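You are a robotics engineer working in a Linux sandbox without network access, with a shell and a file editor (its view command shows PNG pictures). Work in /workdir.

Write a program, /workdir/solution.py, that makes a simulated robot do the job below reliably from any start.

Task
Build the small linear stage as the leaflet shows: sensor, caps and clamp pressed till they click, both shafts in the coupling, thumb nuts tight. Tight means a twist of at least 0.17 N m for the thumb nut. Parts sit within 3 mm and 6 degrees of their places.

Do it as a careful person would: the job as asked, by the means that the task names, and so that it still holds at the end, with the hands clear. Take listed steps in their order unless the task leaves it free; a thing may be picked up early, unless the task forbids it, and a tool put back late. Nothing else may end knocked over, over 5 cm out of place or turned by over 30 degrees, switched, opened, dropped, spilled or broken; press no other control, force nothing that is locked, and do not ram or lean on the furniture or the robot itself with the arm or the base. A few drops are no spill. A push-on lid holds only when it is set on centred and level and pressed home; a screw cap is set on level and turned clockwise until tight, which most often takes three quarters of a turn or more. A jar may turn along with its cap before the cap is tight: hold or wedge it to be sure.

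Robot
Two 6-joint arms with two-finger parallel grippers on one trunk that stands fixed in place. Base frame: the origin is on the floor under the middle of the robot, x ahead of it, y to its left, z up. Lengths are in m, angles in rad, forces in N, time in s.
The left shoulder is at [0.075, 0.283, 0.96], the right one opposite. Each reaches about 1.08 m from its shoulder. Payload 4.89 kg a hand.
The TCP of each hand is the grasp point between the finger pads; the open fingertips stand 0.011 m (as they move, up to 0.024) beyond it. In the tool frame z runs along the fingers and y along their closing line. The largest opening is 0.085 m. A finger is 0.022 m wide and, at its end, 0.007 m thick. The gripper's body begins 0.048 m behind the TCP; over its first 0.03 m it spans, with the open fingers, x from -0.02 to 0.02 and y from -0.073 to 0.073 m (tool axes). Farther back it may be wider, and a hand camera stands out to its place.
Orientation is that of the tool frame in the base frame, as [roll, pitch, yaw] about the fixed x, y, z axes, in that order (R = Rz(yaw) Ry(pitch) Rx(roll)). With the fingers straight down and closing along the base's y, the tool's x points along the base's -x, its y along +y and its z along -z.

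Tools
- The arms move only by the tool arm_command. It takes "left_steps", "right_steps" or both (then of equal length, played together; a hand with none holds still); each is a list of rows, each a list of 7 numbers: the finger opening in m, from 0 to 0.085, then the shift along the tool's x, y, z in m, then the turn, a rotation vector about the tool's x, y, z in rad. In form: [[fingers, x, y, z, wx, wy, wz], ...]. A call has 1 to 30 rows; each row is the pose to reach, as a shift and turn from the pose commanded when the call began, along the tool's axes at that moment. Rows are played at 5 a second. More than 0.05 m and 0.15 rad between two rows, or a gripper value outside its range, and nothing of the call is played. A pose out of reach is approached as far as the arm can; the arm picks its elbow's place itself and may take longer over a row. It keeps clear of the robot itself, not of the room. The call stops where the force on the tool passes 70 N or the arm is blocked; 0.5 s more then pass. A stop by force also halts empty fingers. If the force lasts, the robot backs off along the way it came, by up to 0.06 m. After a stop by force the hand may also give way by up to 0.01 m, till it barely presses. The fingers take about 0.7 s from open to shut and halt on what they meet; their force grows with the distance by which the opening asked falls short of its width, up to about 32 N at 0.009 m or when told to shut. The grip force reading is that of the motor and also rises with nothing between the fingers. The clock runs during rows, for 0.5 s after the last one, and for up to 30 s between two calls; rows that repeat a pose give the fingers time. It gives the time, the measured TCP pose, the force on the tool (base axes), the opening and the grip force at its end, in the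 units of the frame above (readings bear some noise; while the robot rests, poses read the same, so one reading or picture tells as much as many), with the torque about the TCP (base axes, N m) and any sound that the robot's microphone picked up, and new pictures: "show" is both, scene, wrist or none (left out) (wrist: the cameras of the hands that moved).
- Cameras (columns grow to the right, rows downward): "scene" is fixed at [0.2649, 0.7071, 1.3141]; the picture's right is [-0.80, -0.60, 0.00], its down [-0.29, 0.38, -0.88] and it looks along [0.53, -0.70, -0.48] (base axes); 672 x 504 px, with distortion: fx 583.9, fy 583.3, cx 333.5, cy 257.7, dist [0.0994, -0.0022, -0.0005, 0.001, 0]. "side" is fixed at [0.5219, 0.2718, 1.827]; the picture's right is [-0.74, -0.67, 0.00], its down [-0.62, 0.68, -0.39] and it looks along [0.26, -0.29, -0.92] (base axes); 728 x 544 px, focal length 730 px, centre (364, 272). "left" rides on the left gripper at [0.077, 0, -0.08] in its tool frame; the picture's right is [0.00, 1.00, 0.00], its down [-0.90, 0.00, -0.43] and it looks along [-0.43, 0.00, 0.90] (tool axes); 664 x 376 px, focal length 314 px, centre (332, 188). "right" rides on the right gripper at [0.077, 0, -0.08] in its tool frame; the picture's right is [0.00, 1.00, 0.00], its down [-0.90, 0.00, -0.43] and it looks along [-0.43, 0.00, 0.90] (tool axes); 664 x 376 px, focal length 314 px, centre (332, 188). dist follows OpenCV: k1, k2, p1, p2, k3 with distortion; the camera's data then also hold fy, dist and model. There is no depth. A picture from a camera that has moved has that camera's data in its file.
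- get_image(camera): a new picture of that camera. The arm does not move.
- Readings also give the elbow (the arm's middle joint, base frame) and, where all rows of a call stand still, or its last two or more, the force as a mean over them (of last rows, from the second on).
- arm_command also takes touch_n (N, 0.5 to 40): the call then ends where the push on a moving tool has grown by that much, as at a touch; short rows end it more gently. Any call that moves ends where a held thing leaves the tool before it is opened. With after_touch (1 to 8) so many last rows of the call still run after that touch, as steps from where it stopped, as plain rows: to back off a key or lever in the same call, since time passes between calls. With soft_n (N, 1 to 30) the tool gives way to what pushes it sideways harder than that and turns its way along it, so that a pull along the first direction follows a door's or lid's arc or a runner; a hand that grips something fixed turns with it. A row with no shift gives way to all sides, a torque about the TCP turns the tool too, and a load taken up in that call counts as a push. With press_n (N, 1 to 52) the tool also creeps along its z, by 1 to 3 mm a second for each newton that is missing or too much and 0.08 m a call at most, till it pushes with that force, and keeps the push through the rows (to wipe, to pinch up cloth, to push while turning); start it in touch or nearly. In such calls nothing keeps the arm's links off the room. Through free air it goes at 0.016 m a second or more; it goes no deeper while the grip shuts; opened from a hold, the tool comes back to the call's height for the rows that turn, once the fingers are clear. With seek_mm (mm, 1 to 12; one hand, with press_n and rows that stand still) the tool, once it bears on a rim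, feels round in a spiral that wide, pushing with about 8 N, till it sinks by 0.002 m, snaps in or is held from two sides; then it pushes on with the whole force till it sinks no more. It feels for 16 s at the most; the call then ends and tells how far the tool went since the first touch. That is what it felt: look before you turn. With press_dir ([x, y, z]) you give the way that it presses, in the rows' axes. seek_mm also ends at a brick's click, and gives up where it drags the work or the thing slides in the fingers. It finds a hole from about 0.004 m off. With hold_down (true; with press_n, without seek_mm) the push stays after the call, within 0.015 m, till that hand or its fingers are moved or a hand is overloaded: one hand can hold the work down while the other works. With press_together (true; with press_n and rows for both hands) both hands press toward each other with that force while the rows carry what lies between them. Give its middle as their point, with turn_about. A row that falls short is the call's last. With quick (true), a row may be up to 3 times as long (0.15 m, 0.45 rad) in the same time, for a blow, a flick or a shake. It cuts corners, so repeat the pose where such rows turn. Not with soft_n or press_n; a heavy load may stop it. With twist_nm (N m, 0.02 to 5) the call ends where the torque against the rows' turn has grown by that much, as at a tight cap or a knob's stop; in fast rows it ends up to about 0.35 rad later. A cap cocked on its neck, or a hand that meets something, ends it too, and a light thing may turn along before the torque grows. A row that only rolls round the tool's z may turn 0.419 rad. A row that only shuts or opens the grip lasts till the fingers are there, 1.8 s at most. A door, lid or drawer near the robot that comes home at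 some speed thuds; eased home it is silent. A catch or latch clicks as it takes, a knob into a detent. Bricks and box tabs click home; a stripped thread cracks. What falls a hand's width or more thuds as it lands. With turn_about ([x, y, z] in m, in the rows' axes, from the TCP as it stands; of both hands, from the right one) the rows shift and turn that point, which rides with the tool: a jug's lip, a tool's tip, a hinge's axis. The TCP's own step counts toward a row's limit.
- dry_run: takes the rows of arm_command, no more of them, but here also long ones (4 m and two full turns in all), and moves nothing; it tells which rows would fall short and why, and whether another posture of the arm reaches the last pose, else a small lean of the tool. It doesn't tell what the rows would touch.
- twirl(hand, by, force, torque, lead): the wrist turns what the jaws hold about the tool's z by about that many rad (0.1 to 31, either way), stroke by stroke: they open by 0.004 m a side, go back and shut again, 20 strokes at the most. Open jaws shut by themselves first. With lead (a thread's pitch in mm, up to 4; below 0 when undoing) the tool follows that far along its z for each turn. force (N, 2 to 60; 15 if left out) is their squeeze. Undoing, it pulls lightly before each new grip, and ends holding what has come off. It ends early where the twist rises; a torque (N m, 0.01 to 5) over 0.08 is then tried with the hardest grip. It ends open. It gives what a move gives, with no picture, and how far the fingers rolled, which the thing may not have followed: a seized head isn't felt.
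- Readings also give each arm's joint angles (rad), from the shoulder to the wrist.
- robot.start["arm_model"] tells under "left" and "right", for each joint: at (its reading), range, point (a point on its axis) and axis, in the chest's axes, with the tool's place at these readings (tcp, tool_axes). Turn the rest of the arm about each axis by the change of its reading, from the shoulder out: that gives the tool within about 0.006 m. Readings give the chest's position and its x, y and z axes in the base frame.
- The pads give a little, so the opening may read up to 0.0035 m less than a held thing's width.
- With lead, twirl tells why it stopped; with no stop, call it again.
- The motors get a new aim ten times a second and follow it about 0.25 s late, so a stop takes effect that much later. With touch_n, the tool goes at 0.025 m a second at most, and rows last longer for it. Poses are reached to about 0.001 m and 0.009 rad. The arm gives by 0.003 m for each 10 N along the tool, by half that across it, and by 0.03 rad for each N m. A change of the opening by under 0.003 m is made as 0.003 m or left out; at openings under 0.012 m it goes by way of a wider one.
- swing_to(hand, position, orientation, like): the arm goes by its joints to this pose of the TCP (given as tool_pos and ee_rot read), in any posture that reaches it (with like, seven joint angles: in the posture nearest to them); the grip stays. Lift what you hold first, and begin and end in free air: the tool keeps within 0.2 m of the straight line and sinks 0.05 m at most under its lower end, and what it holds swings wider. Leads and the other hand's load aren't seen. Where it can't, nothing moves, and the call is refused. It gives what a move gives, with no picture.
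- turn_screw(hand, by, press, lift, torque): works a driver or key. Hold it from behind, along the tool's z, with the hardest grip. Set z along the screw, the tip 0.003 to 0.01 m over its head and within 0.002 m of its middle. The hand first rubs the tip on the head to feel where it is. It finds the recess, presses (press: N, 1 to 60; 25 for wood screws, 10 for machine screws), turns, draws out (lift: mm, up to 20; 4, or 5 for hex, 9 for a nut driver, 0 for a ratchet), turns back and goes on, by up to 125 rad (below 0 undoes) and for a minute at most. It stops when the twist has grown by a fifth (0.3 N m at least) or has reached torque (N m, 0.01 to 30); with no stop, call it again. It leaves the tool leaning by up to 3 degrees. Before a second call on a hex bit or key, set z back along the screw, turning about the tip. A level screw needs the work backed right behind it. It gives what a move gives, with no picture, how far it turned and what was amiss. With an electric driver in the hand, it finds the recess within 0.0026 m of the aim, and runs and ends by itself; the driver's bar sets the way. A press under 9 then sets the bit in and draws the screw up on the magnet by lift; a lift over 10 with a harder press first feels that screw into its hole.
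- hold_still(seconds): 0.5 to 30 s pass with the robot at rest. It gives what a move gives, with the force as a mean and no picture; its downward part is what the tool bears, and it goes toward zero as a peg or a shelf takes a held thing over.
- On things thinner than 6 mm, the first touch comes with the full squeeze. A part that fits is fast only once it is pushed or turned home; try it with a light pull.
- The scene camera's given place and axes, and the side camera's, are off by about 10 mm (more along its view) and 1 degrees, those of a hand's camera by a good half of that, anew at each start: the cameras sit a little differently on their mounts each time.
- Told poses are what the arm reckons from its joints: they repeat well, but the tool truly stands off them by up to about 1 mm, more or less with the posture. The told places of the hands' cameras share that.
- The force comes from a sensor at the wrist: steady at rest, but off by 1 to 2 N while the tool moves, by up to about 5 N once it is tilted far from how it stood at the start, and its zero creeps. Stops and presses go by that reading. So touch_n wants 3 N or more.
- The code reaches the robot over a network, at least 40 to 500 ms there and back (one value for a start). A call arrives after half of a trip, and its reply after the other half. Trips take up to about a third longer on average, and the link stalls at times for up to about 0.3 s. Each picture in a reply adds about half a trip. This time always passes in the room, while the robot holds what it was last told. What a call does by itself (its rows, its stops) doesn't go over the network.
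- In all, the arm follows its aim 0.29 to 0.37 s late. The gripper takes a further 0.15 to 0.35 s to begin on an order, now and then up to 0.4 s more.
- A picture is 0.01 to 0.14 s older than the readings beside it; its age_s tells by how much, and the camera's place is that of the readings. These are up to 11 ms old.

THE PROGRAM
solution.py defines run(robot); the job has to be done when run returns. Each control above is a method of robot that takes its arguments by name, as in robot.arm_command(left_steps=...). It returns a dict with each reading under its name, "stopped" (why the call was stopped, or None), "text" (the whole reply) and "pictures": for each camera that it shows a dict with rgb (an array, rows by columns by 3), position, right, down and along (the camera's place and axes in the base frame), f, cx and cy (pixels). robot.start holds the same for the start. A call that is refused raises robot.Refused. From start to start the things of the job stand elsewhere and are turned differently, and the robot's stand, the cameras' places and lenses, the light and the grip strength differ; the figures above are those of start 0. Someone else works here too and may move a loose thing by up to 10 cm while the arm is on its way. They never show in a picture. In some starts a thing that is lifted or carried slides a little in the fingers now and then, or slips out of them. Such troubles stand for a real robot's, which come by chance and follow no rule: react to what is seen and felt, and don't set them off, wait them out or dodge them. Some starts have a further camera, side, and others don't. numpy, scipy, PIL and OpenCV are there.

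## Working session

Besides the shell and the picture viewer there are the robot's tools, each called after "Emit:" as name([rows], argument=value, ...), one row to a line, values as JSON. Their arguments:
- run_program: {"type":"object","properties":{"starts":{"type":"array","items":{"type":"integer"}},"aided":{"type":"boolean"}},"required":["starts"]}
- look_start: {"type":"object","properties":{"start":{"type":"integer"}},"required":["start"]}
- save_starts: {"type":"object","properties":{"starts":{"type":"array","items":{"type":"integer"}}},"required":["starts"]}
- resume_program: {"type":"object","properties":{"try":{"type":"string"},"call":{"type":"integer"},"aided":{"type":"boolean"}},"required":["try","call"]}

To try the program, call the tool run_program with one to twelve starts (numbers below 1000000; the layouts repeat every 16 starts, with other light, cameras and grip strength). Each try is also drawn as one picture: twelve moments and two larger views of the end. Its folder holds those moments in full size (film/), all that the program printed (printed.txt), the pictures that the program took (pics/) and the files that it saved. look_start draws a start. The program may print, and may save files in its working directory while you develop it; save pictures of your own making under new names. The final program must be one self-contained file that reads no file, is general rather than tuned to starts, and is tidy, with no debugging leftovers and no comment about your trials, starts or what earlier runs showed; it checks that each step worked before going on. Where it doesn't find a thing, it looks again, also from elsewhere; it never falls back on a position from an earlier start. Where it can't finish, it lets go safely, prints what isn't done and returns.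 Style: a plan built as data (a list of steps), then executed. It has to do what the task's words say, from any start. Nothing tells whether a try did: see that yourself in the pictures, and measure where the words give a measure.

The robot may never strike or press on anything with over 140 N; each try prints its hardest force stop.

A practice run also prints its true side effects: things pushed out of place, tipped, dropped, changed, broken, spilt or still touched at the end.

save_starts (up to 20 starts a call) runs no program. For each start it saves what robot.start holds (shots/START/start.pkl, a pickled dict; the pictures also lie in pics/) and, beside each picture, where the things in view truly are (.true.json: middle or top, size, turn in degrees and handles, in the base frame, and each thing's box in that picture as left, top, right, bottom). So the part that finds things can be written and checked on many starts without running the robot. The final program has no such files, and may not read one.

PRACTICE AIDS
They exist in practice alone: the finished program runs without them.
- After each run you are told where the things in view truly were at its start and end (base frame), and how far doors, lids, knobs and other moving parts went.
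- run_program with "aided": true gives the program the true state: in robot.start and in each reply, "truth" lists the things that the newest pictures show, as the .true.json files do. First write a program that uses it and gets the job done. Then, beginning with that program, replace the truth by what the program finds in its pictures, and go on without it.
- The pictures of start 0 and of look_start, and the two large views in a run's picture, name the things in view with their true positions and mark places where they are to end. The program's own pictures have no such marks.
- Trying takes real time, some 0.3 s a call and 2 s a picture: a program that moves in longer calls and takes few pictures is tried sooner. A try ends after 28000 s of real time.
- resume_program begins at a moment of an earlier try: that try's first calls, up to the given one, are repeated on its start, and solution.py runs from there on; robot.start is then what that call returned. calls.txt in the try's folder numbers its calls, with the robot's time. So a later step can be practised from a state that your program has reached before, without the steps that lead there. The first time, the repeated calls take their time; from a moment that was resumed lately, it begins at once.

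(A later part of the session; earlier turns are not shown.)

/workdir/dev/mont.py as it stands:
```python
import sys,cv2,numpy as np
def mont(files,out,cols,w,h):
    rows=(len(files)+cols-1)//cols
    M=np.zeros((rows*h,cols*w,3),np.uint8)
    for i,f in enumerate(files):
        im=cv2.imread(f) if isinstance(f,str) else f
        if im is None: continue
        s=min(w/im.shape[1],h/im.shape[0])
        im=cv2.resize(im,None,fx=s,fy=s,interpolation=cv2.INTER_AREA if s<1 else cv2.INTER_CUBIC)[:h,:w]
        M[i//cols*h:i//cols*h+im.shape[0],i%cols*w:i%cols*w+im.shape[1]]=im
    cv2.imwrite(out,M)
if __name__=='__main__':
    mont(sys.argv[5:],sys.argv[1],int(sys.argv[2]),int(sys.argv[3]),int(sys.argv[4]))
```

View /workdir/dev/m1.png

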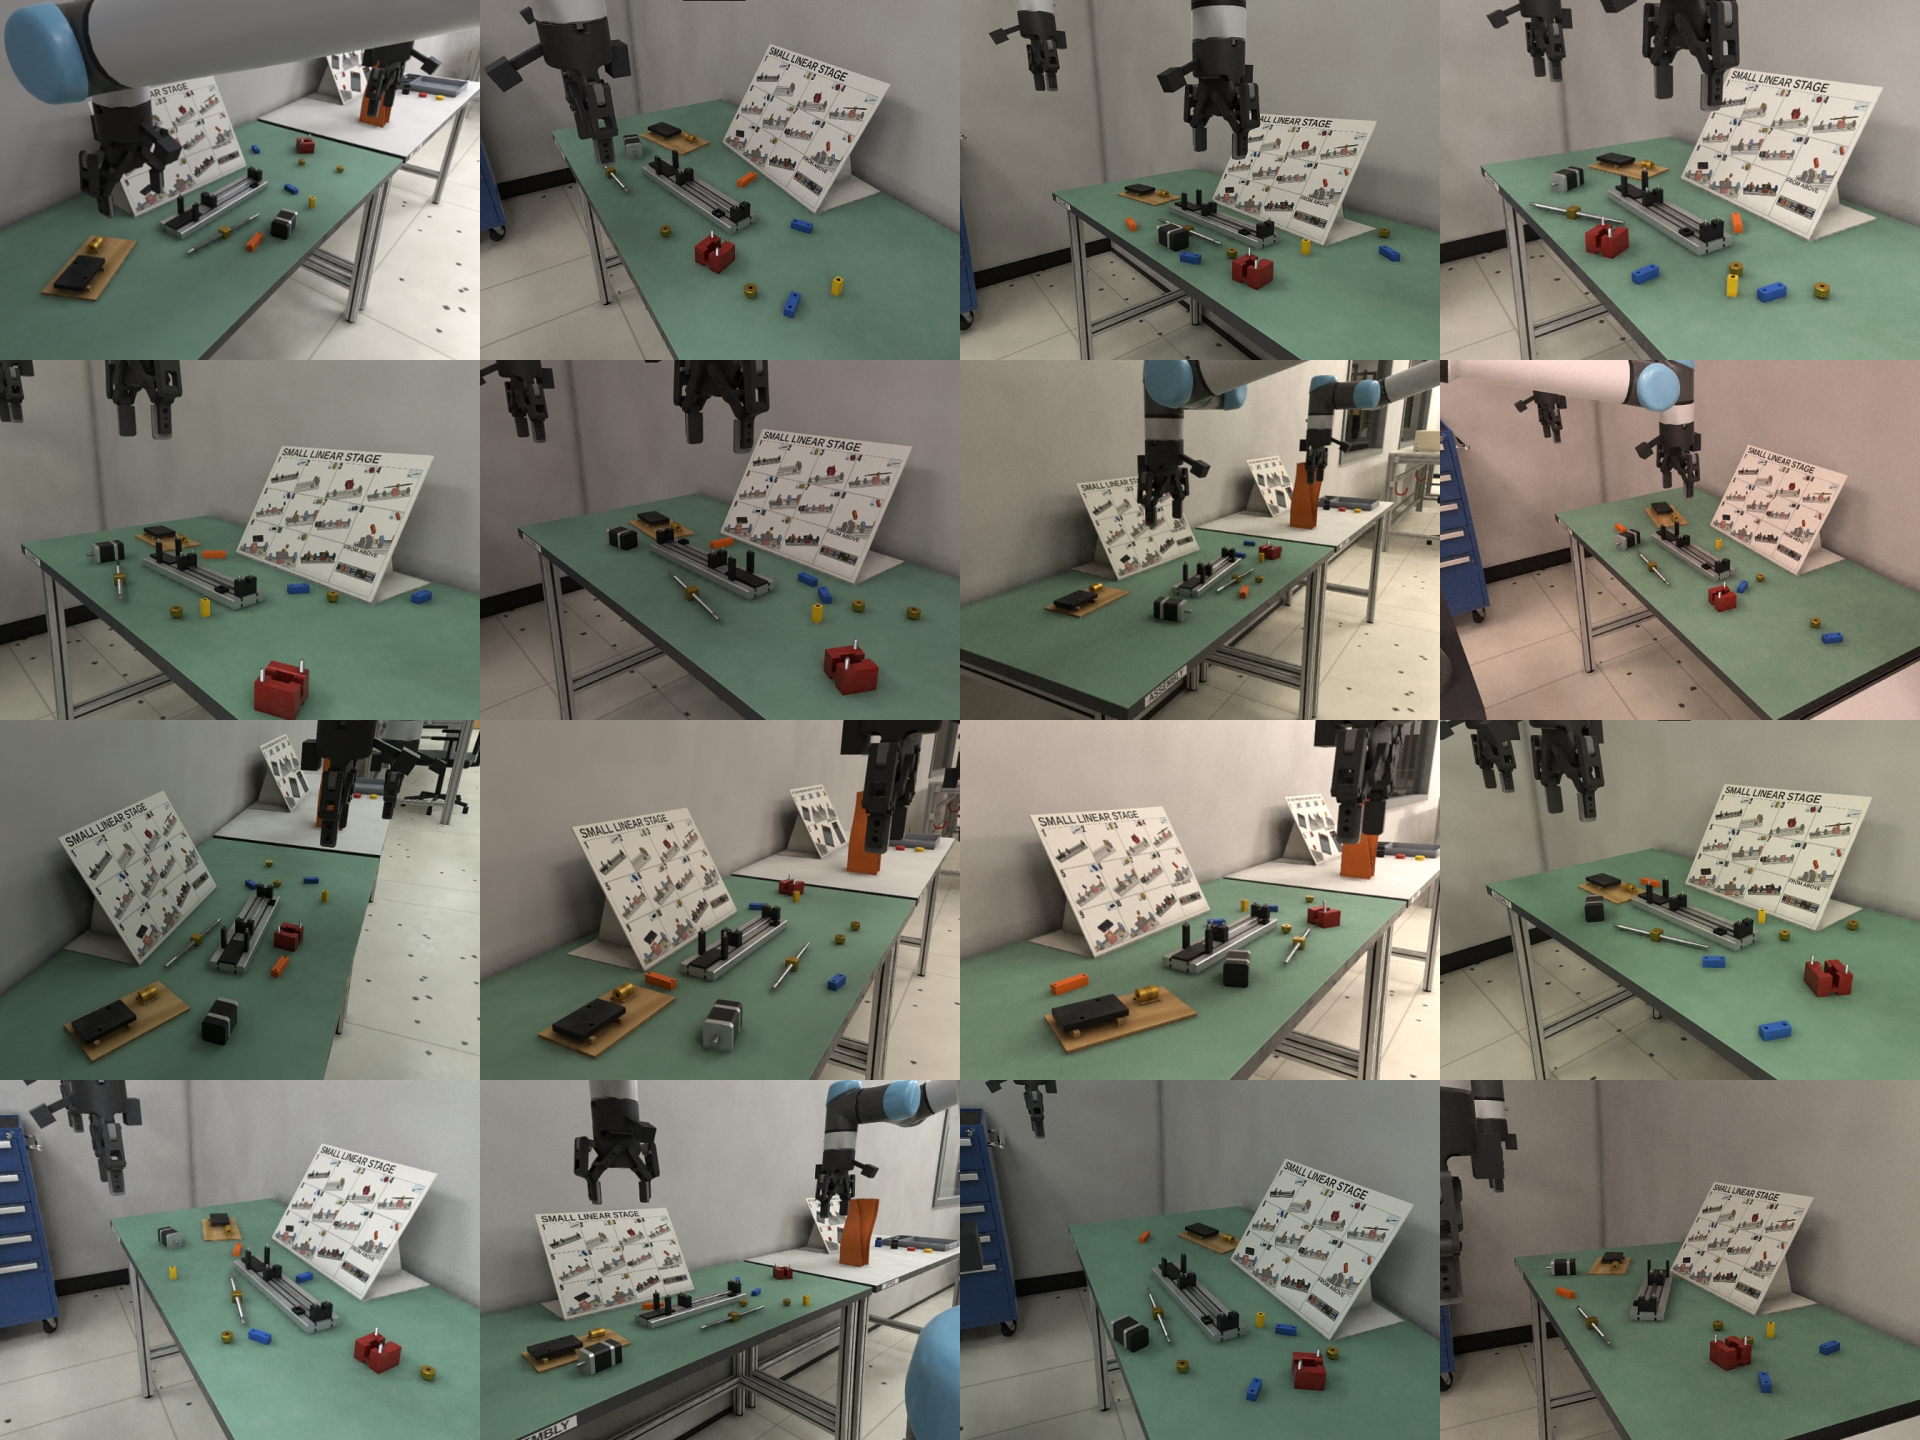

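```bash
cd /workdir; cat > dev/lib0.py <<'E'
import numpy as np, cv2, pickle, time
from scipy.spatial.transform import Rotation as Rot
def down(yaw=0.0, pitch=0.0):
    # fingers down; yaw 0: closing along base y, camera toward the robot; pitch>0 tips the fingers forward
    return (Rot.from_euler('z',yaw)*Rot.from_euler('y',-pitch)).as_matrix()@np.diag([-1.,1,-1])
class Arm:
    def __init__(s,robot,name,st):
        s.r=robot;s.n=name;s.st=st;s.grip=0.085
    @property
    def last(s): return s.st['last']
    @property
    def p(s): return np.array(s.last[s.n+'_tool_pos'],float)
    @property
    def R(s): return Rot.from_euler('xyz',s.last[s.n+'_ee_rot']).as_matrix()
    def cmd(s,rows,**k):
        s.st['last']=s.r.arm_command(**{s.n+'_steps':[[float(x) for x in r] for r in rows]},**k)
        return s.last
    def goto(s,p,R=None,grip=None,step=0.04,ang=0.14,**k):
        if grip is not None: s.grip=grip
        for _ in range(5):
            R0=s.R; R1=R0 if R is None else R
            d=R0.T@(np.array(p)-s.p); w=Rot.from_matrix(R0.T@R1).as_rotvec()
            n=int(max(1,np.ceil(np.linalg.norm(d)/step),np.ceil(np.linalg.norm(w)/ang)))
            m=min(n,30)
            o=s.cmd([[s.grip,*(d*i/n),*(w*i/n)] for i in range(1,m+1)],**k)
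            if m==n or o['stopped']: break
        if o['stopped']: print('stopped',o['stopped'])
        return o
    def pic(s):
        o=s.r.get_image(camera=s.n); return o
    def look(s,target,dist,yaw=0,pitch=0):
        R=down(yaw,pitch)
        along=R@np.array([-0.431,0,0.902]); cam=np.array(target)-dist*along
        p=cam-R@np.array([0.077,0,-0.08])
        s.goto(p,R); print(s.n,'err',np.round(s.p-p,4))
        return s.pic()
E
cat dev/lib0.py > solution.py; cat >> solution.py <<'E'
def run(robot):
    st={'last':robot.start}
    L=Arm(robot,'left',st);Rr=Arm(robot,'right',st)
    print(robot.start.get('truth'))
    o=Rr.look([1.07,-0.07,0.87],0.33,0,0.5)
    print(o['text']); print(o.keys())
    for y in (0.07,-0.04,-0.15,-0.22):
        for (x,z) in ((1.11,0.93),(1.07,0.86),(1.03,0.80)):
            o=Rr.look([x,y,z],0.19,0,0.35)
    print(Rr.last['text'])
E
```

```text
(no output)
```

Emit:
run_program(starts=[0], aided=true)

```text
start 0: the program ran to its end; ended at 18 s after 26 calls; force stops 0; side effects: none; picture: runs/002_start0/film.png
truly, at the start (base frame, m): stage bed middle [0.881, -0.032, 0.778], turned -92.0 degrees; small carriage middle [0.889, -0.509, 0.767], turned 44.0 degrees; lead screw middle [0.781, 0.061, 0.751], turned 82.0 degrees; shaft coupling middle [0.97, 0.284, 0.757], turned -145.0 degrees; stepper motor middle [0.686, -0.052, 0.761], turned -79.0 degrees; stage plate middle [0.909, 0.36, 0.761], turned -63.0 degrees; limit sensor middle [0.686, -0.186, 0.755], turned -38.0 degrees; bearing cap middle [0.773, -0.226, 0.748], turned 75.0 degrees; bearing cap middle [1.015, -0.392, 0.748], turned 55.0 degrees; motor clamp middle [0.707, 0.045, 0.748], turned 10.0 degrees; thumb nut middle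 [0.839, -0.4, 0.749], turned 75.0 degrees; thumb nut middle [0.721, -0.432, 0.749], turned 19.0 degrees; parts rest middle [0.929, 0.32, 0.748], turned -63.0 degrees
truly, at the end (base frame, m): stage bed middle [0.881, -0.032, 0.778], turned -92.0 degrees; small carriage middle [0.889, -0.509, 0.767], turned 44.0 degrees; lead screw middle [0.781, 0.061, 0.751], turned 82.0 degrees; shaft coupling middle [0.97, 0.284, 0.757], turned -145.0 degrees; stepper motor middle [0.686, -0.052, 0.761], turned -79.0 degrees; stage plate middle [0.909, 0.36, 0.761], turned -63.0 degrees; limit sensor middle [0.686, -0.186, 0.755], turned -38.0 degrees; bearing cap middle [0.773, -0.226, 0.748], turned 75.0 degrees; bearing cap middle [1.015, -0.392, 0.748], turned 55.0 degrees; motor clamp middle [0.707, 0.045, 0.748], turned 10.0 degrees; thumb nut middle [0.839, -0.4, 0.749], turned 75.0 degrees; thumb nut middle [0.721, -0.432, 0.749], turned 19.0 degrees; leaflet middle [1.082, -0.075, 0.873], turned -95.0 degrees; parts rest middle [0.929, 0.32, 0.748], turned -63.0 degrees
.042], 'yaw': -79.0, 'tilt': 0, 'foot_top_z': [0.74, 0.782]}, {'name': 'stage plate', 'centre': [0.909, 0.36, 0.761], 'size': [0.09, 0.058, 0.01], 'yaw': -63.0, 'tilt': 0, 'foot_top_z': [0.756, 0.766]}, {'name': 'limit sensor', 'centre': [0.686, -0.186, 0.755], 'size': [0.014, 0.012, 0.03], 'yaw': -38.0, 'tilt': 0, 'foot_top_z': [0.74, 0.77]}, {'name': 'bearing cap', 'centre': [0.773, -0.226, 0.748], 'size': [0.016, 0.042, 0.016], 'yaw': 75.0, 'tilt': 0, 'foot_top_z': [0.74, 0.756]}, {'name': 'bearing cap', 'centre': [1.015, -0.392, 0.748], 'size': [0.016, 0.042, 0.016], 'yaw': 55.0, 'tilt': 0, 'foot_top_z': [0.74, 0.756]}, {'name': 'motor clamp', 'centre': [0.707, 0.045, 0.748], 'size': [0.016, 0.06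, 0.016], 'yaw': 10.0, 'tilt': 0, 'foot_top_z': [0.74, 0.756]}, {'name': 'thumb nut', 'centre': [0.839, -0.4, 0.749], 'size': [0.022, 0.022, 0.018], 'yaw': 75.0, 'tilt': 0, 'foot_top_z': [0.74, 0.758]}, {'name': 'thumb nut', 'centre': [0.721, -0.432, 0.749], 'size': [0.022, 0.022, 0.018], 'yaw': 19.0, 'tilt': 0, 'foot_top_z': [0.74, 0.758]}, {'name': 'parts rest', 'centre': [0.929, 0.32, 0.748], 'size': [0.19, 0.11, 0.016], 'yaw': -63.0, 'tilt': 0, 'foot_top_z': [0.74, 0.756]}]
right err [-0.0002  0.0002  0.0001]
taken
dict_keys(['stopped', 'text', 'taken', 'truth', 'pictures'])
right err [-0.1174 -0.099   0.01  ]
right err [-0.0762 -0.097   0.0782]
right err [-0.0366 -0.0913  0.1283]
right err [-0.1157  0.0176 -0.0014]
right err [-0.0742  0.0173  0.0667]
right err [-0.028  0.012  0.094]
right err [-0.1057  0.1173 -0.0348]
right err [-0.0569  0.0967  0.0286]
right err [ 0.0003 -0.0002  0.001 ]
right err [-0.0591  0.0505 -0.094 ]
right err [-0.0145  0.0321 -0.017 ]
right err [-0.0005  0.0013  0.0008]
time_s: 18.3
left_tool_pos: [0.7204, 0.3579, 1.0011]
left_ee_rot: [3.141, 0.0, 3.14]
left_wrist_force: [0.3, 0.0, 0.0]
left_moment: [-0.02, 0.03, 0.0]
left_grip_width: 0.0851
left_grasp_force: 0.1
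left_joint angles: [-0.11, 0.417, 0.0, 1.426, 1.843, 1.571, -0.112]
left_elbow: [0.232, 0.4319, 1.3489]
right_tool_pos: [0.9936, -0.2187, 0.885]
right_ee_rot: [-3.138, 0.353, -3.138]
right_wrist_force: [1.0, -0.5, 0.6]
right_moment: [0.07, 0.18, 0.01]
right_grip_width: 0.0851
right_grasp_force: 0.1
right_joint angles: [0.079, 1.124, 0.0, 0.616, 2.091, 1.6, 0.072]
right_elbow: [0.4411, -0.383, 1.1441]
right joints allow a turn about the tool's z of: [2.967, -3.142]
chest position: [0.0, -0.0001, 0.9601]
chest axes: [[1.0, -0.0001, 0.0], [0.0001, 1.0, 0.0], [0.0, 0.0, 1.0]]
```

```bash
cd /workdir; ls runs/002_start0 runs/002_start0/pics runs/002_start0/film; cat runs/002_start0/calls.txt | cut -c1-250; python3 dev/mont.py dev/m1.png 3 664 376 runs/002_start0/pics/0*_right.png
```

```text
runs/002_start0:
calls.txt
film
film.png
pics
printed.txt
solution.py

runs/002_start0/film:
00_0s.png
01_0s.png
02_5s.png
03_5s.png
04_5s.png
05_11s.png
06_11s.png
07_17s.png
08_17s.png
09_17s.png
10_18s.png
11_18s.png

runs/002_start0/pics:
000_left.json
000_left.png
000_right.json
000_right.png
000_scene.json
000_scene.png
000_side.json
000_side.png
002_right.json
002_right.png
004_right.json
004_right.png
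007_right.json
007_right.png
009_right.json
009_right.png
011_right.json
011_right.png
013_right.json
013_right.png
015_right.json
015_right.png
018_right.json
018_right.png
020_right.json
020_right.png
022_right.json
022_right.png
024_right.json
024_right.png
027_right.json
027_right.png
029_right.json
029_right.png
1 2.7 s arm_command
2 2.9 s get_image
3 4.3 s arm_command
4 4.4 s get_image
5 5.4 s arm_command
6 5.5 s get_image
7 6.5 s arm_command
8 6.7 s get_image
9 7.7 s arm_command
10 7.8 s get_image
11 8.8 s arm_command
12 8.9 s get_image
13 10.1 s arm_command
14 10.2 s get_image
15 11.2 s arm_command
16 11.4 s get_image
17 12.4 s arm_command
18 12.5 s get_image
19 14.1 s arm_command
20 14.2 s get_image
21 15.6 s arm_command
22 15.8 s get_image
23 16.9 s arm_command
24 17.0 s get_image
25 18.3 s arm_command
26 18.4 s get_image
```

View /workdir/dev/m1.png

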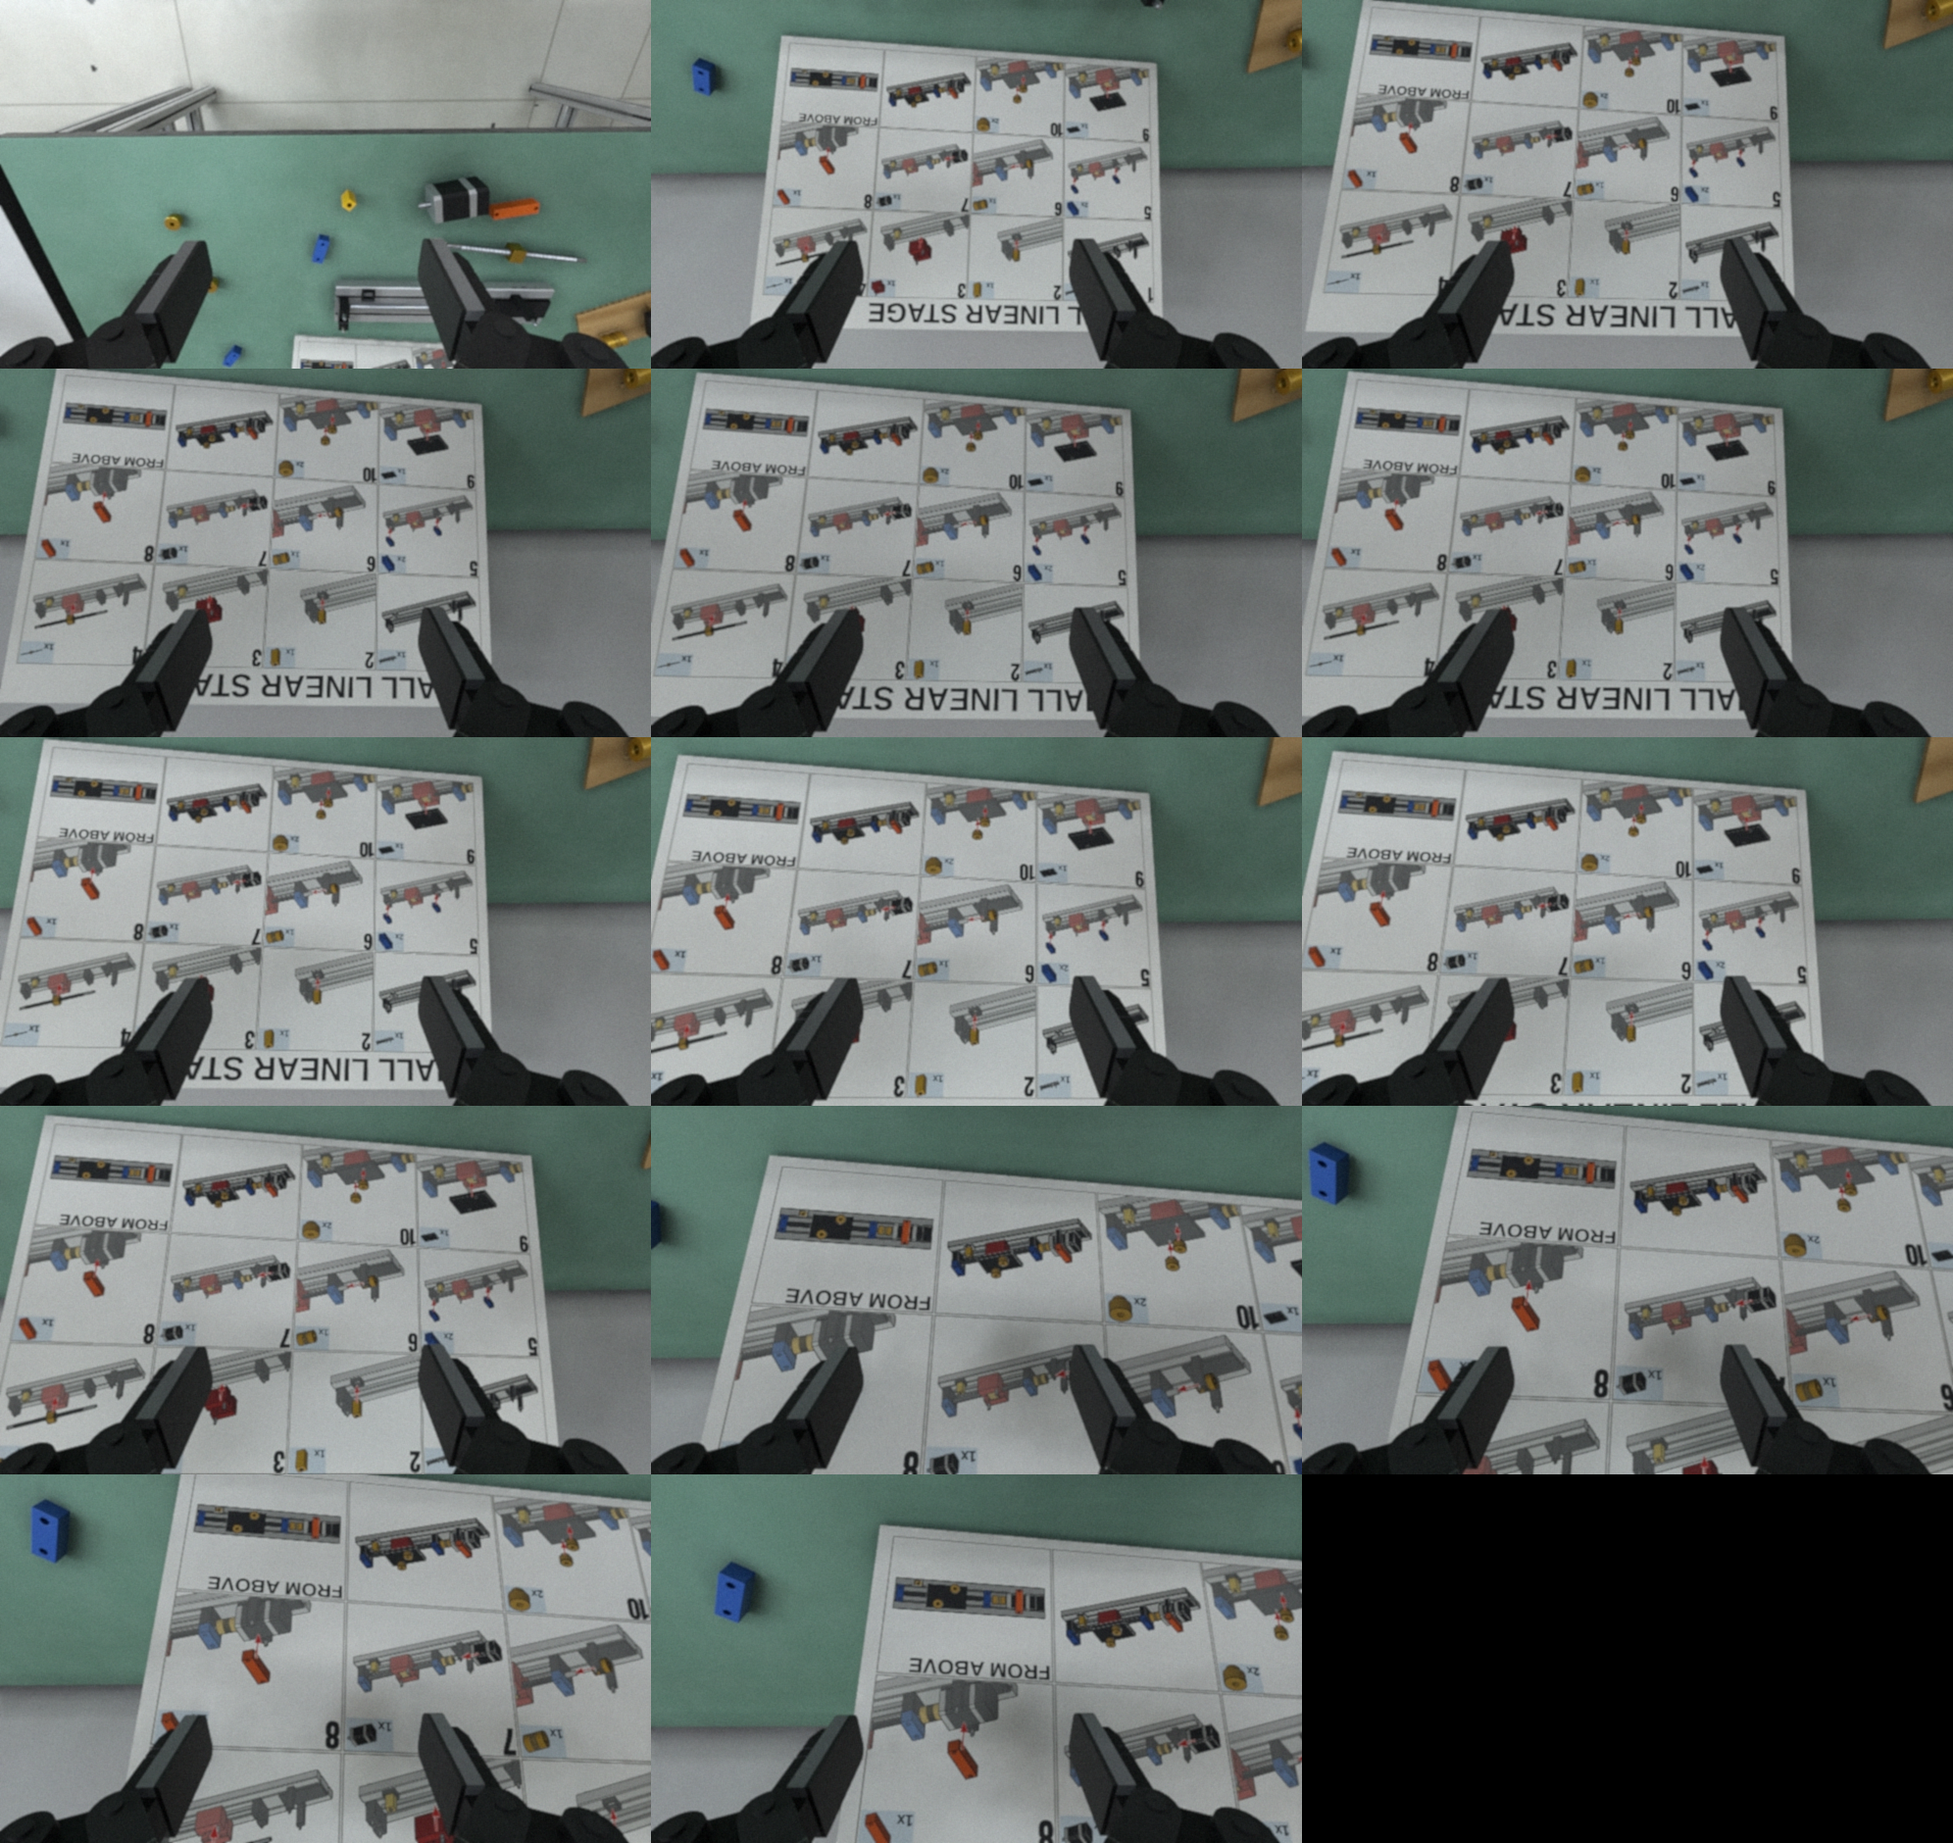

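```bash
cd /workdir; cat > dev/sharp.py <<'E'
import pickle,cv2,numpy as np
for s in range(16):
    d=pickle.load(open(f'shots/{s}/start.pkl','rb'))
    o=[]
    for c in ('left','right'):
        p=d['pictures'][c]; g=cv2.cvtColor(p['rgb'],cv2.COLOR_RGB2GRAY).astype(np.float32)
        m=np.hypot(cv2.Sobel(g,-1,1,0),cv2.Sobel(g,-1,0,1)); gb=cv2.GaussianBlur(g,(0,0),2)
        mb=np.hypot(cv2.Sobel(gb,-1,1,0),cv2.Sobel(gb,-1,0,1))
        from scipy.spatial.transform import Rotation as Rot
        R=Rot.from_euler('xyz',d[c+'_ee_rot']).as_matrix()
        o+=[c,round(float(np.percentile(m,99.5)/np.percentile(mb,99.5)),2),round(float(np.median(m)),1),round(float(g.mean())),np.round(R.T@(p['position']-d[c+'_tool_pos']),4),np.round(R.T@p['along'],3)]
    print(s,*o, d['arm_model']['left']['point'][0])
E
python3 dev/sharp.py;  python3 dev/mont.py dev/m1.png 4 498 282 $(for i in $(seq 0 15); do echo shots/$i/pics/000_right.png; done)
```

```text
0 left 2.89 5.8 114 [ 0.0761 -0.0002 -0.0804] [-0.431 -0.001  0.902] right 1.92 11.7 134 [ 0.077  -0.0004 -0.0797] [-0.43  -0.001  0.903] [0.06, 0.42, 0.0]
1 left 2.29 8.2 110 [ 0.077   0.0011 -0.0801] [-0.431  0.001  0.902] right 1.87 6.0 105 [ 0.0764 -0.0001 -0.0792] [-0.431 -0.001  0.902] [0.06, 0.42, 0.0]
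2 left 2.47 6.0 104 [ 0.0783  0.0002 -0.0803] [-0.431 -0.002  0.902] right 1.78 8.5 96 [ 0.077   0.0006 -0.0791] [-0.432 -0.002  0.902] [0.06, 0.42, 0.0]
3 left 2.66 12.0 132 [ 0.0783  0.0004 -0.0803] [-0.43  -0.002  0.903] right 1.73 12.1 126 [ 0.0771  0.0005 -0.0794] [-0.43  -0.001  0.903] [0.06, 0.42, 0.0]
4 left 2.58 5.8 109 [ 0.0781 -0.0001 -0.0802] [-0.431  0.     0.902] right 2.33 13.4 121 [ 0.0768  0.0005 -0.0793] [-0.43   0.002  0.903] [0.06, 0.42, 0.0]
5 left 2.6 6.3 104 [ 0.078  -0.001  -0.0801] [-0.43  -0.002  0.903] right 1.93 5.1 109 [ 0.0772  0.0002 -0.079 ] [-0.43  -0.003  0.903] [0.06, 0.42, 0.0]
6 left 2.07 8.9 87 [ 0.0761  0.0011 -0.0802] [-0.431 -0.001  0.902] right 2.0 6.3 104 [ 0.0765 -0.     -0.0791] [-0.43  -0.     0.903] [0.06, 0.42, 0.0]
7 left 2.06 10.3 121 [ 0.0782 -0.001  -0.0804] [-0.432  0.001  0.902] right 2.49 7.6 117 [ 0.0769  0.0002 -0.0789] [-0.431  0.     0.902] [0.06, 0.42, 0.0]
8 left 2.71 6.3 111 [ 0.0756  0.0007 -0.0803] [-0.43  -0.002  0.903] right 2.08 5.1 98 [ 0.0769 -0.0003 -0.079 ] [-0.431 -0.002  0.902] [0.06, 0.42, 0.0]
9 left 2.43 7.2 103 [ 0.0767  0.0015 -0.08  ] [-0.432 -0.001  0.902] right 2.45 9.1 112 [ 0.0768 -0.0001 -0.0792] [-0.431  0.001  0.903] [0.06, 0.42, 0.0]
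10 left 2.71 9.9 131 [ 0.0777  0.0014 -0.0802] [-0.43  -0.002  0.903] right 2.95 15.2 148 [ 0.0766  0.0004 -0.0791] [-0.431 -0.002  0.902] [0.06, 0.42, 0.0]
11 left 2.23 8.6 116 [ 0.0772 -0.0015 -0.0804] [-0.431  0.     0.902] right 2.94 11.4 107 [ 0.0774  0.0002 -0.079 ] [-0.431 -0.001  0.902] [0.06, 0.42, 0.0]
12 left 2.74 7.2 137 [ 0.0765 -0.001  -0.0801] [-0.432  0.     0.902] right 3.28 8.6 129 [ 0.077   0.     -0.0794] [-0.431 -0.001  0.902] [0.06, 0.42, 0.0]
13 left 2.27 7.6 104 [ 0.0777 -0.0004 -0.0799] [-0.432  0.     0.902] right 2.79 8.9 123 [ 0.0768  0.0002 -0.0793] [-0.431 -0.001  0.902] [0.06, 0.42, 0.0]
14 left 2.22 11.4 86 [ 0.0778  0.0005 -0.08  ] [-0.429 -0.     0.903] right 2.37 8.5 114 [ 0.0769  0.0005 -0.079 ] [-0.43  -0.001  0.903] [0.06, 0.42, 0.0]
15 left 2.55 12.2 120 [ 0.0761 -0.0006 -0.0802] [-0.431 -0.001  0.902] right 2.31 6.0 116 [ 0.0771 -0.0003 -0.0792] [-0.429 -0.     0.903] [0.06, 0.42, 0.0]
```

View /workdir/dev/m1.png

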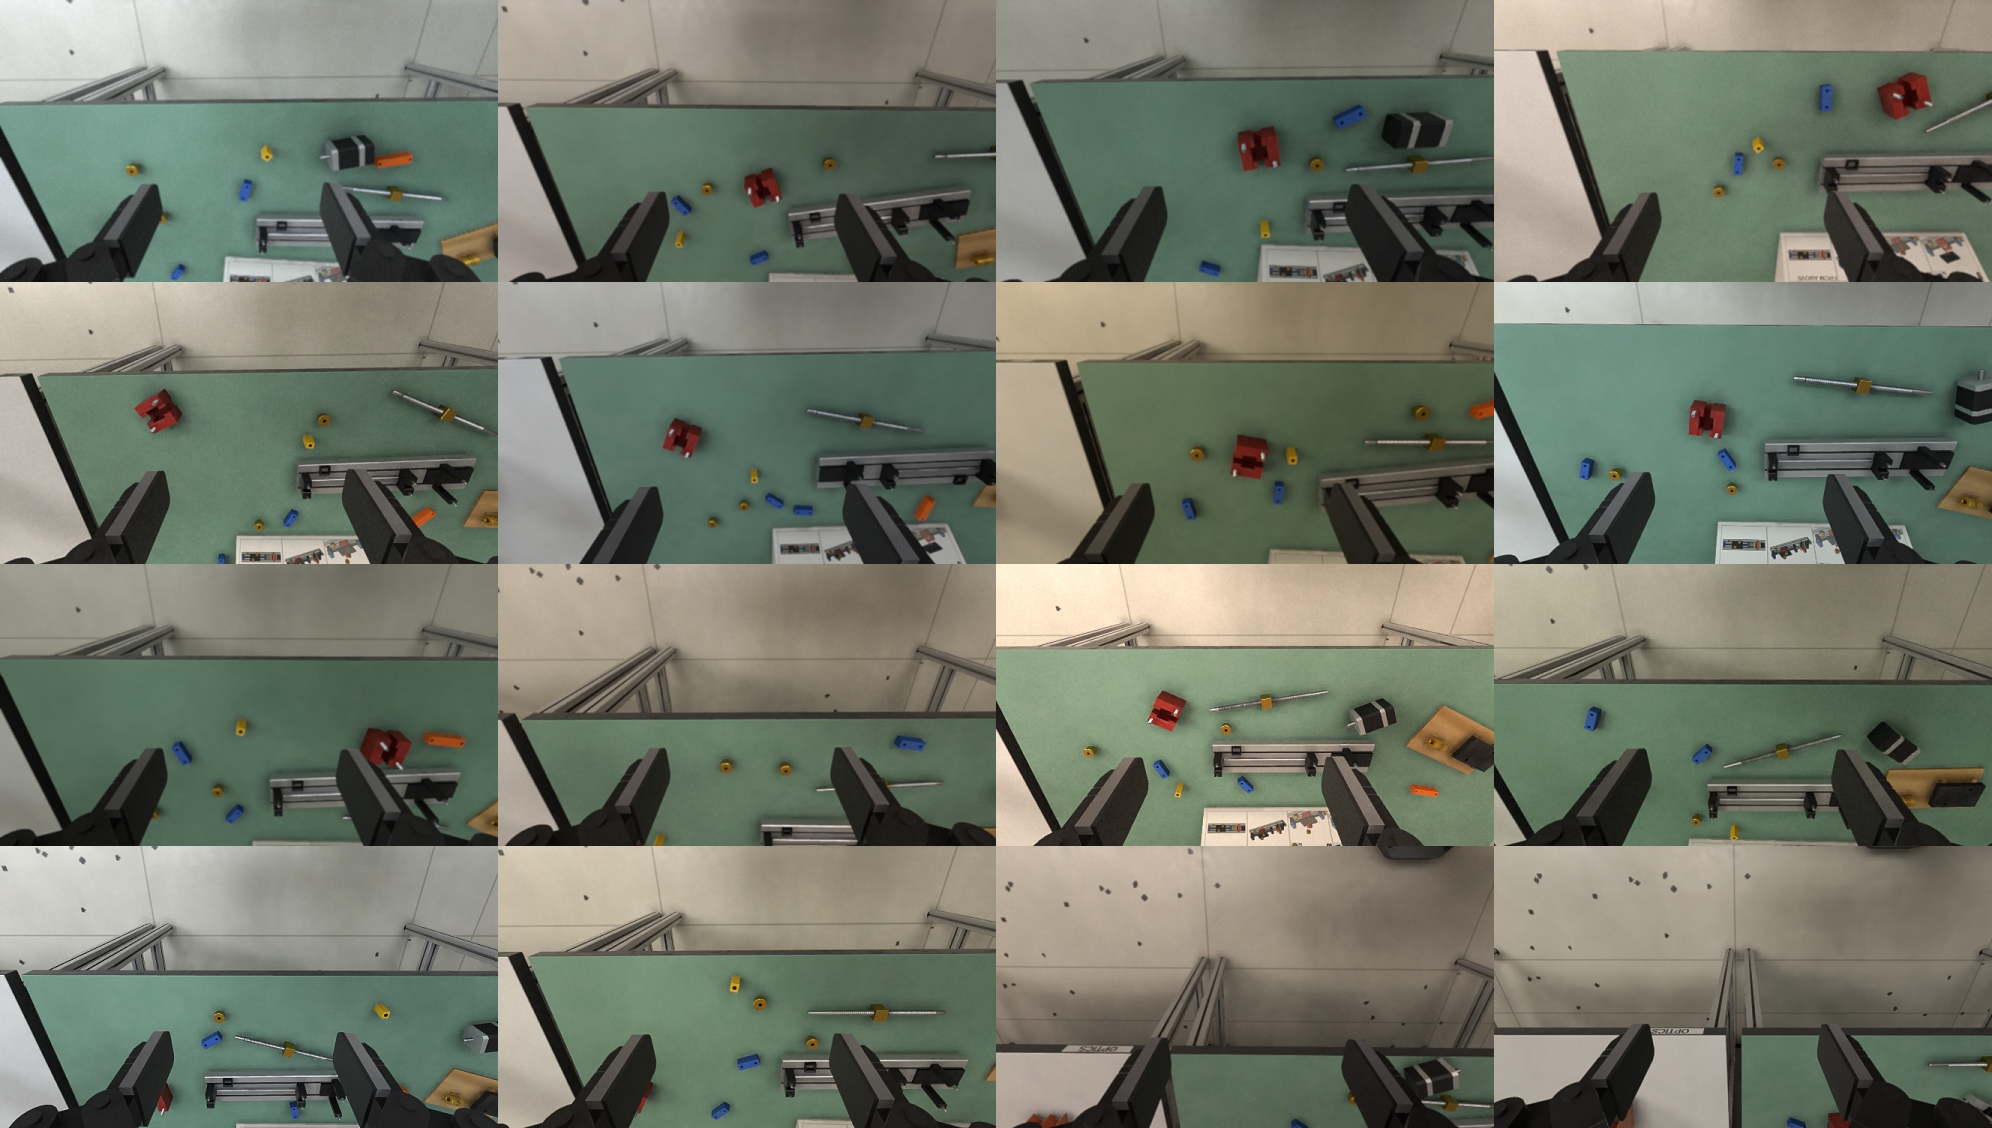

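```bash
cd /workdir; cat dev/lib0.py > solution.py; cat >> solution.py <<'E'
def run(robot):
    st={'last':robot.start}
    L=Arm(robot,'left',st);Rr=Arm(robot,'right',st)
    T={}
    def upd(o):
        tr=o.get('truth'); 
        if isinstance(tr,dict): tr=tr['things']
        for t in tr or []:
            T[t['name']]=t
    upd(robot.start)
    shots=[]
    def look(a,tag,*ar):
        o=a.look(*ar); upd(o)
        shots.append(dict(tag=tag,hand=a.n,pic=o['pictures'][a.n],p=a.p,R=a.R,truth=o['truth'],q=a.last[a.n+'_joint angles']))
    L.goto([0.55,0.45,1.05],down())
    look(Rr,'leaf',[1.07,-0.15,0.87],0.33,0,0.5)
    print(T['leaflet'])
    lf=T['leaflet']; c=np.array(lf['centre'])
    for dy in (0.09,-0.09):
        for (dx,dz) in ((0.035,0.06),(-0.005,-0.01),(-0.045,-0.075)):
            look(Rr,'leaf',c+[dx,dy,dz],0.19,0,0.55)
    Rr.goto([0.8,-0.2,1.0],down())
    b=np.array(T['stage bed']['centre'])
    for dy in (-0.14,-0.05,0.04,0.11):
        look(Rr,'bed',b+[0,dy,0.0],0.19,0,0)
        look(Rr,'bedtop',b+[0,dy,0.0],0.20,0,-0.3)
    for dy,yaw in ((0.1,1.3),(0.03,1.3),(-0.14,1.3),(-0.14,-1.3),(0.03,-1.3)):
        look(Rr,'bedend',b+[0,dy,0.0],0.19,yaw,0.2)
    Rr.goto([0.8,-0.3,1.0],down())
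    for nm,c in (('carr',[0.897,-0.443,0.77]),('cap',[0.74,-0.304,0.75]),('nut',[0.681,-0.285,0.75]),('screw',[0.762,-0.144,0.75]),('sensor',[0.665,0.022,0.76])):
        for yaw,pitch in ((0,-0.35),(0,0.4),(1.4,0.4),(-1.4,0.4)):
            look(Rr,nm,c,0.165,yaw,pitch)
        Rr.goto(Rr.p+[0,0,0.1],down())
    Rr.goto([0.55,-0.45,1.05],down())
    for nm,c in (('motor',[0.721,0.235,0.77]),('clamp',[0.875,0.108,0.75]),('coup',[0.902,0.242,0.76]),('plate',[0.911,0.339,0.76])):
        for yaw,pitch in ((0,-0.3),(0,0.4),(1.4,0.4),(-1.4,0.4)):
            look(L,nm,c,0.165,yaw,pitch)
        L.goto(L.p+[0,0,0.1],down())
    pickle.dump(shots,open('shots.pkl','wb'))
E
```

```text
(no output)
```

Emit:
run_program(starts=[12], aided=true)

```text
start 12: the program ran to its end; ended at 180 s after 125 calls; force stops 0; side effects: none; picture: runs/003_start12/film.png
truly, at the start (base frame, m): stage bed middle [0.865, -0.152, 0.778], turned -89.0 degrees; small carriage middle [0.897, -0.443, 0.767], turned -171.0 degrees; lead screw middle [0.762, -0.144, 0.751], turned -106.0 degrees; shaft coupling middle [0.902, 0.242, 0.757], turned 171.0 degrees; stepper motor middle [0.721, 0.235, 0.761], turned -80.0 degrees; stage plate middle [0.911, 0.339, 0.761], turned -107.0 degrees; limit sensor middle [0.665, 0.022, 0.755], turned 175.0 degrees; bearing cap middle [0.951, -0.118, 0.748], turned 102.0 degrees; bearing cap middle [0.74, -0.304, 0.748], turned 33.0 degrees; motor clamp middle [0.875, 0.108, 0.748], turned -31.0 degrees; thumb nut middle [0.681, -0.285, 0.749], turned -2.0 degrees; thumb nut middle [0.942, -0.513, 0.749], turned 61.0 degrees
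truly, at the end (base frame, m): stage bed middle [0.865, -0.152, 0.778], turned -89.0 degrees; small carriage middle [0.897, -0.443, 0.767], turned -171.0 degrees; lead screw middle [0.762, -0.144, 0.751], turned -106.0 degrees; shaft coupling middle [0.902, 0.242, 0.757], turned 171.0 degrees; stepper motor middle [0.675, 0.178, 0.761], turned -86.0 degrees; stage plate middle [0.911, 0.339, 0.761], turned -107.0 degrees; limit sensor middle [0.665, 0.022, 0.755], turned 175.0 degrees; bearing cap middle [0.951, -0.118, 0.748], turned 102.0 degrees; bearing cap middle [0.74, -0.304, 0.748], turned 33.0 degrees; motor clamp middle [0.875, 0.108, 0.748], turned -31.0 degrees; thumb nut middle [0.681, -0.285, 0.749], turned -2.0 degrees; thumb nut middle [0.942, -0.513, 0.749], turned 61.0 degrees; parts rest middle [0.898, 0.296, 0.748], turned -107.0 degrees
right err [-0.0005 -0.0001 -0.0002]
{'name': 'leaflet', 'centre': [1.104, -0.05, 0.873], 'size': [0.42, 0.193, 0.265], 'yaw': -90.0, 'tilt': 0, 'foot_top_z': [0.74, 1.005]}
right err [-0.0972 -0.1032  0.0111]
right err [-0.0569 -0.1004  0.0781]
right err [-0.0148 -0.0812  0.1147]
right err [-0.0923  0.0941 -0.0196]
right err [-0.0065  0.0071  0.004 ]
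right err [ 0.0009 -0.0002  0.0003]
right err [-0.0008  0.     -0.0007]
right err [-0.0017 -0.0006 -0.0009]
right err [0.0012 0.0005 0.0011]
right err [-0.0054 -0.0005 -0.0011]
right err [-0.      0.0002  0.0006]
right err [-0.0119 -0.0001 -0.0038]
right err [-0.0004 -0.0008 -0.0004]
right err [-0.0193 -0.001  -0.0045]
right err [-0.0003  0.0002 -0.0004]
right err [-0.0008  0.0001 -0.0007]
right err [-0.0006 -0.0004  0.0012]
right err [-0.0001  0.0001 -0.0002]
right err [ 0.0003  0.0004 -0.0006]
right err [-0.0264  0.0288  0.0331]
right err [-0.0002  0.0001  0.0008]
right err [-0.0006 -0.0003 -0.0007]
right err [0.0005 0.0003 0.0002]
right err [-0.0004 -0.0003  0.0007]
right err [ 0.0002 -0.0006  0.0001]
right err [-0.0004  0.0011 -0.0004]
right err [ 0.0005 -0.0003  0.    ]
right err [ 0.0002 -0.0003  0.0001]
right err [ 0.0001 -0.0001 -0.0006]
right err [ 0.      0.0003 -0.0002]
right err [-0.0005 -0.0003  0.0005]
right err [-0.0005  0.0004 -0.0002]
right err [-0.0001 -0.0004  0.0002]
right err [ 0.0006 -0.      0.    ]
right err [-0.0007  0.0004 -0.0007]
right err [-0.0006 -0.0003 -0.0001]
right err [0.0006 0.0004 0.0001]
right err [-0.0004 -0.0007  0.0004]
right err [0.0003 0.0007 0.0001]
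left err [-0.0002 -0.0002 -0.0007]
left err [-0.0002  0.0006  0.0003]
left err [-0.0002 -0.      0.0002]
left err [0.0003 0.0002 0.    ]
left err [-0.0332  0.0264  0.02  ]
left err [-0.0012  0.0001  0.0001]
left err [0.0002 0.0001 0.0011]
left err [0.0005 0.0003 0.0001]
left err [-0.0264 -0.0484  0.0393]
left err [-0.0004 -0.0001  0.0005]
left err [-0.001  -0.0007 -0.0002]
left err [0.0004 0.     0.0009]
left err [-0.0166 -0.032   0.042 ]
left err [-0.0003  0.      0.0005]
left err [-0.0001  0.0002 -0.0004]
left err [ 0.0002 -0.0004  0.    ]
```

```bash
cd /workdir; cat > dev/show.py <<'E'
import pickle,sys,cv2,numpy as np
sys.path.insert(0,'dev')
from mont import mont
sh=pickle.load(open(sys.argv[1],'rb'))
tags=sys.argv[2].split(',')
crop=[int(x) for x in sys.argv[3].split(',')]  # w,h,scale*10,cols
ims=[]
for i,s in enumerate(sh):
    if s['tag'] in tags or str(i) in tags:
        im=s['pic']['rgb'][:,:,::-1]
        w,h=crop[:2]
        im=im[188-h//2:188+h//2,332-w//2:332+w//2][::-1,::-1]
        im=(255*(im/255.)**0.65).astype(np.uint8)
        im=cv2.resize(im,None,fx=crop[2]/10,fy=crop[2]/10,interpolation=cv2.INTER_CUBIC)
        cv2.putText(im,str(i),(5,20),0,0.7,(0,0,255),2)
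        ims.append(im)
mont(ims,'dev/m1.png',crop[3],ims[0].shape[1],ims[0].shape[0])
E
python3 dev/show.py runs/003_start12/shots.pkl bed,bedtop,bedend 664,376,10,3
python3 -c "
import pickle,numpy as np
np.set_printoptions(suppress=True,linewidth=200)
sh=pickle.load(open('runs/003_start12/shots.pkl','rb'))
for s in sh[::3]:
    p=s['pic'];R=s['R']; print(s['hand'],s['tag'],np.round(1000*R.T@(p['position']-s['p']),1),np.round(1000*(p['position']-s['p']-R@[.077,0,-.08]),1),np.round(R.T@p['along'],4),np.round(R.T@p['right'],4))
"
```

```text
right leaf [ 77.2  -0.3 -79.7] [-0.  -0.3 -0.4] [-0.4326  0.0011  0.9016] [ 0.0013  1.     -0.0005]
right leaf [ 77.9  -0.3 -79. ] [-0.3 -0.3 -1.3] [-0.4316  0.0003  0.9021] [0.0007 1.     0.0001]
right leaf [ 77.7  -0.1 -79.6] [-0.4 -0.1 -0.7] [-0.4298 -0.0001  0.903 ] [0.0016 1.     0.0008]
right bed [ 77.4   0.2 -79.4] [-0.4  0.2 -0.6] [-0.4319 -0.0007  0.902 ] [0.0005 1.     0.001 ]
right bedtop [ 77.2   0.2 -79.1] [-0.4  0.2 -0.8] [-0.4311 -0.0016  0.9024] [-0.0003  1.      0.0016]
right bedend [ 77.3   0.6 -79.1] [-0.6  0.1 -0.9] [-0.4299 -0.0014  0.9029] [-0.0004  1.0001  0.0014]
right bedend [ 77.1  -0.2 -79.3] [-0.2 -0.  -0.7] [-0.4311 -0.0008  0.9023] [-0.0003  1.      0.0008]
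right carr [ 77.4   0.1 -79.4] [-0.1  0.1 -0.7] [-0.4317 -0.0015  0.902 ] [-0.0002  1.      0.0015]
right cap [ 77.1   0.  -78.8] [-0.5  0.  -1.1] [-0.43   -0.0009  0.9028] [-0.0004  1.      0.001 ]
right cap [ 77.   -0.4 -79.4] [-0.4 -0.3 -0.5] [-0.431   0.0003  0.9024] [-0.0005  1.0001 -0.0006]
right nut [ 77.1   0.1 -79.4] [-0.1  0.1 -0.6] [-0.4296  0.0023  0.903 ] [ 0.0018  1.     -0.0017]
right screw [ 77.6  -0.  -79.5] [-0.4 -0.  -0.7] [-0.4312 -0.0001  0.9023] [0.0006 1.     0.0005]
right sensor [ 77.1   0.  -79. ] [-0.4  0.  -0.9] [-0.4312 -0.0008  0.9022] [0.0004 1.0001 0.001 ]
right sensor [ 77.3  -0.3 -79.2] [-0.3 -0.1 -0.9] [-0.4313  0.0002  0.9022] [-0.0003  1.     -0.0003]
left motor [ 78.   -0.4 -80.5] [ 0.2 -1.2  0.1] [-0.4294 -0.0013  0.9031] [-0.0003  1.0001  0.0013]
left clamp [ 76.6  -1.1 -79.9] [ 0.4 -1.1  0.1] [-0.4317 -0.0015  0.9019] [0.0003 1.     0.0018]
left coup [ 76.9  -1.3 -80.3] [ 0.1 -1.3  0.3] [-0.4308 -0.0009  0.9025] [-0.0004  1.      0.0008]
left coup [ 75.9   0.1 -79.5] [ 0.3 -1.2  0. ] [-0.431  -0.0004  0.9024] [-0.0004  1.      0.0003]
left plate [ 77.9  -0.5 -80.4] [ 0.3 -1.1  0. ] [-0.4306 -0.0004  0.9026] [0.0007 1.     0.0008]
```

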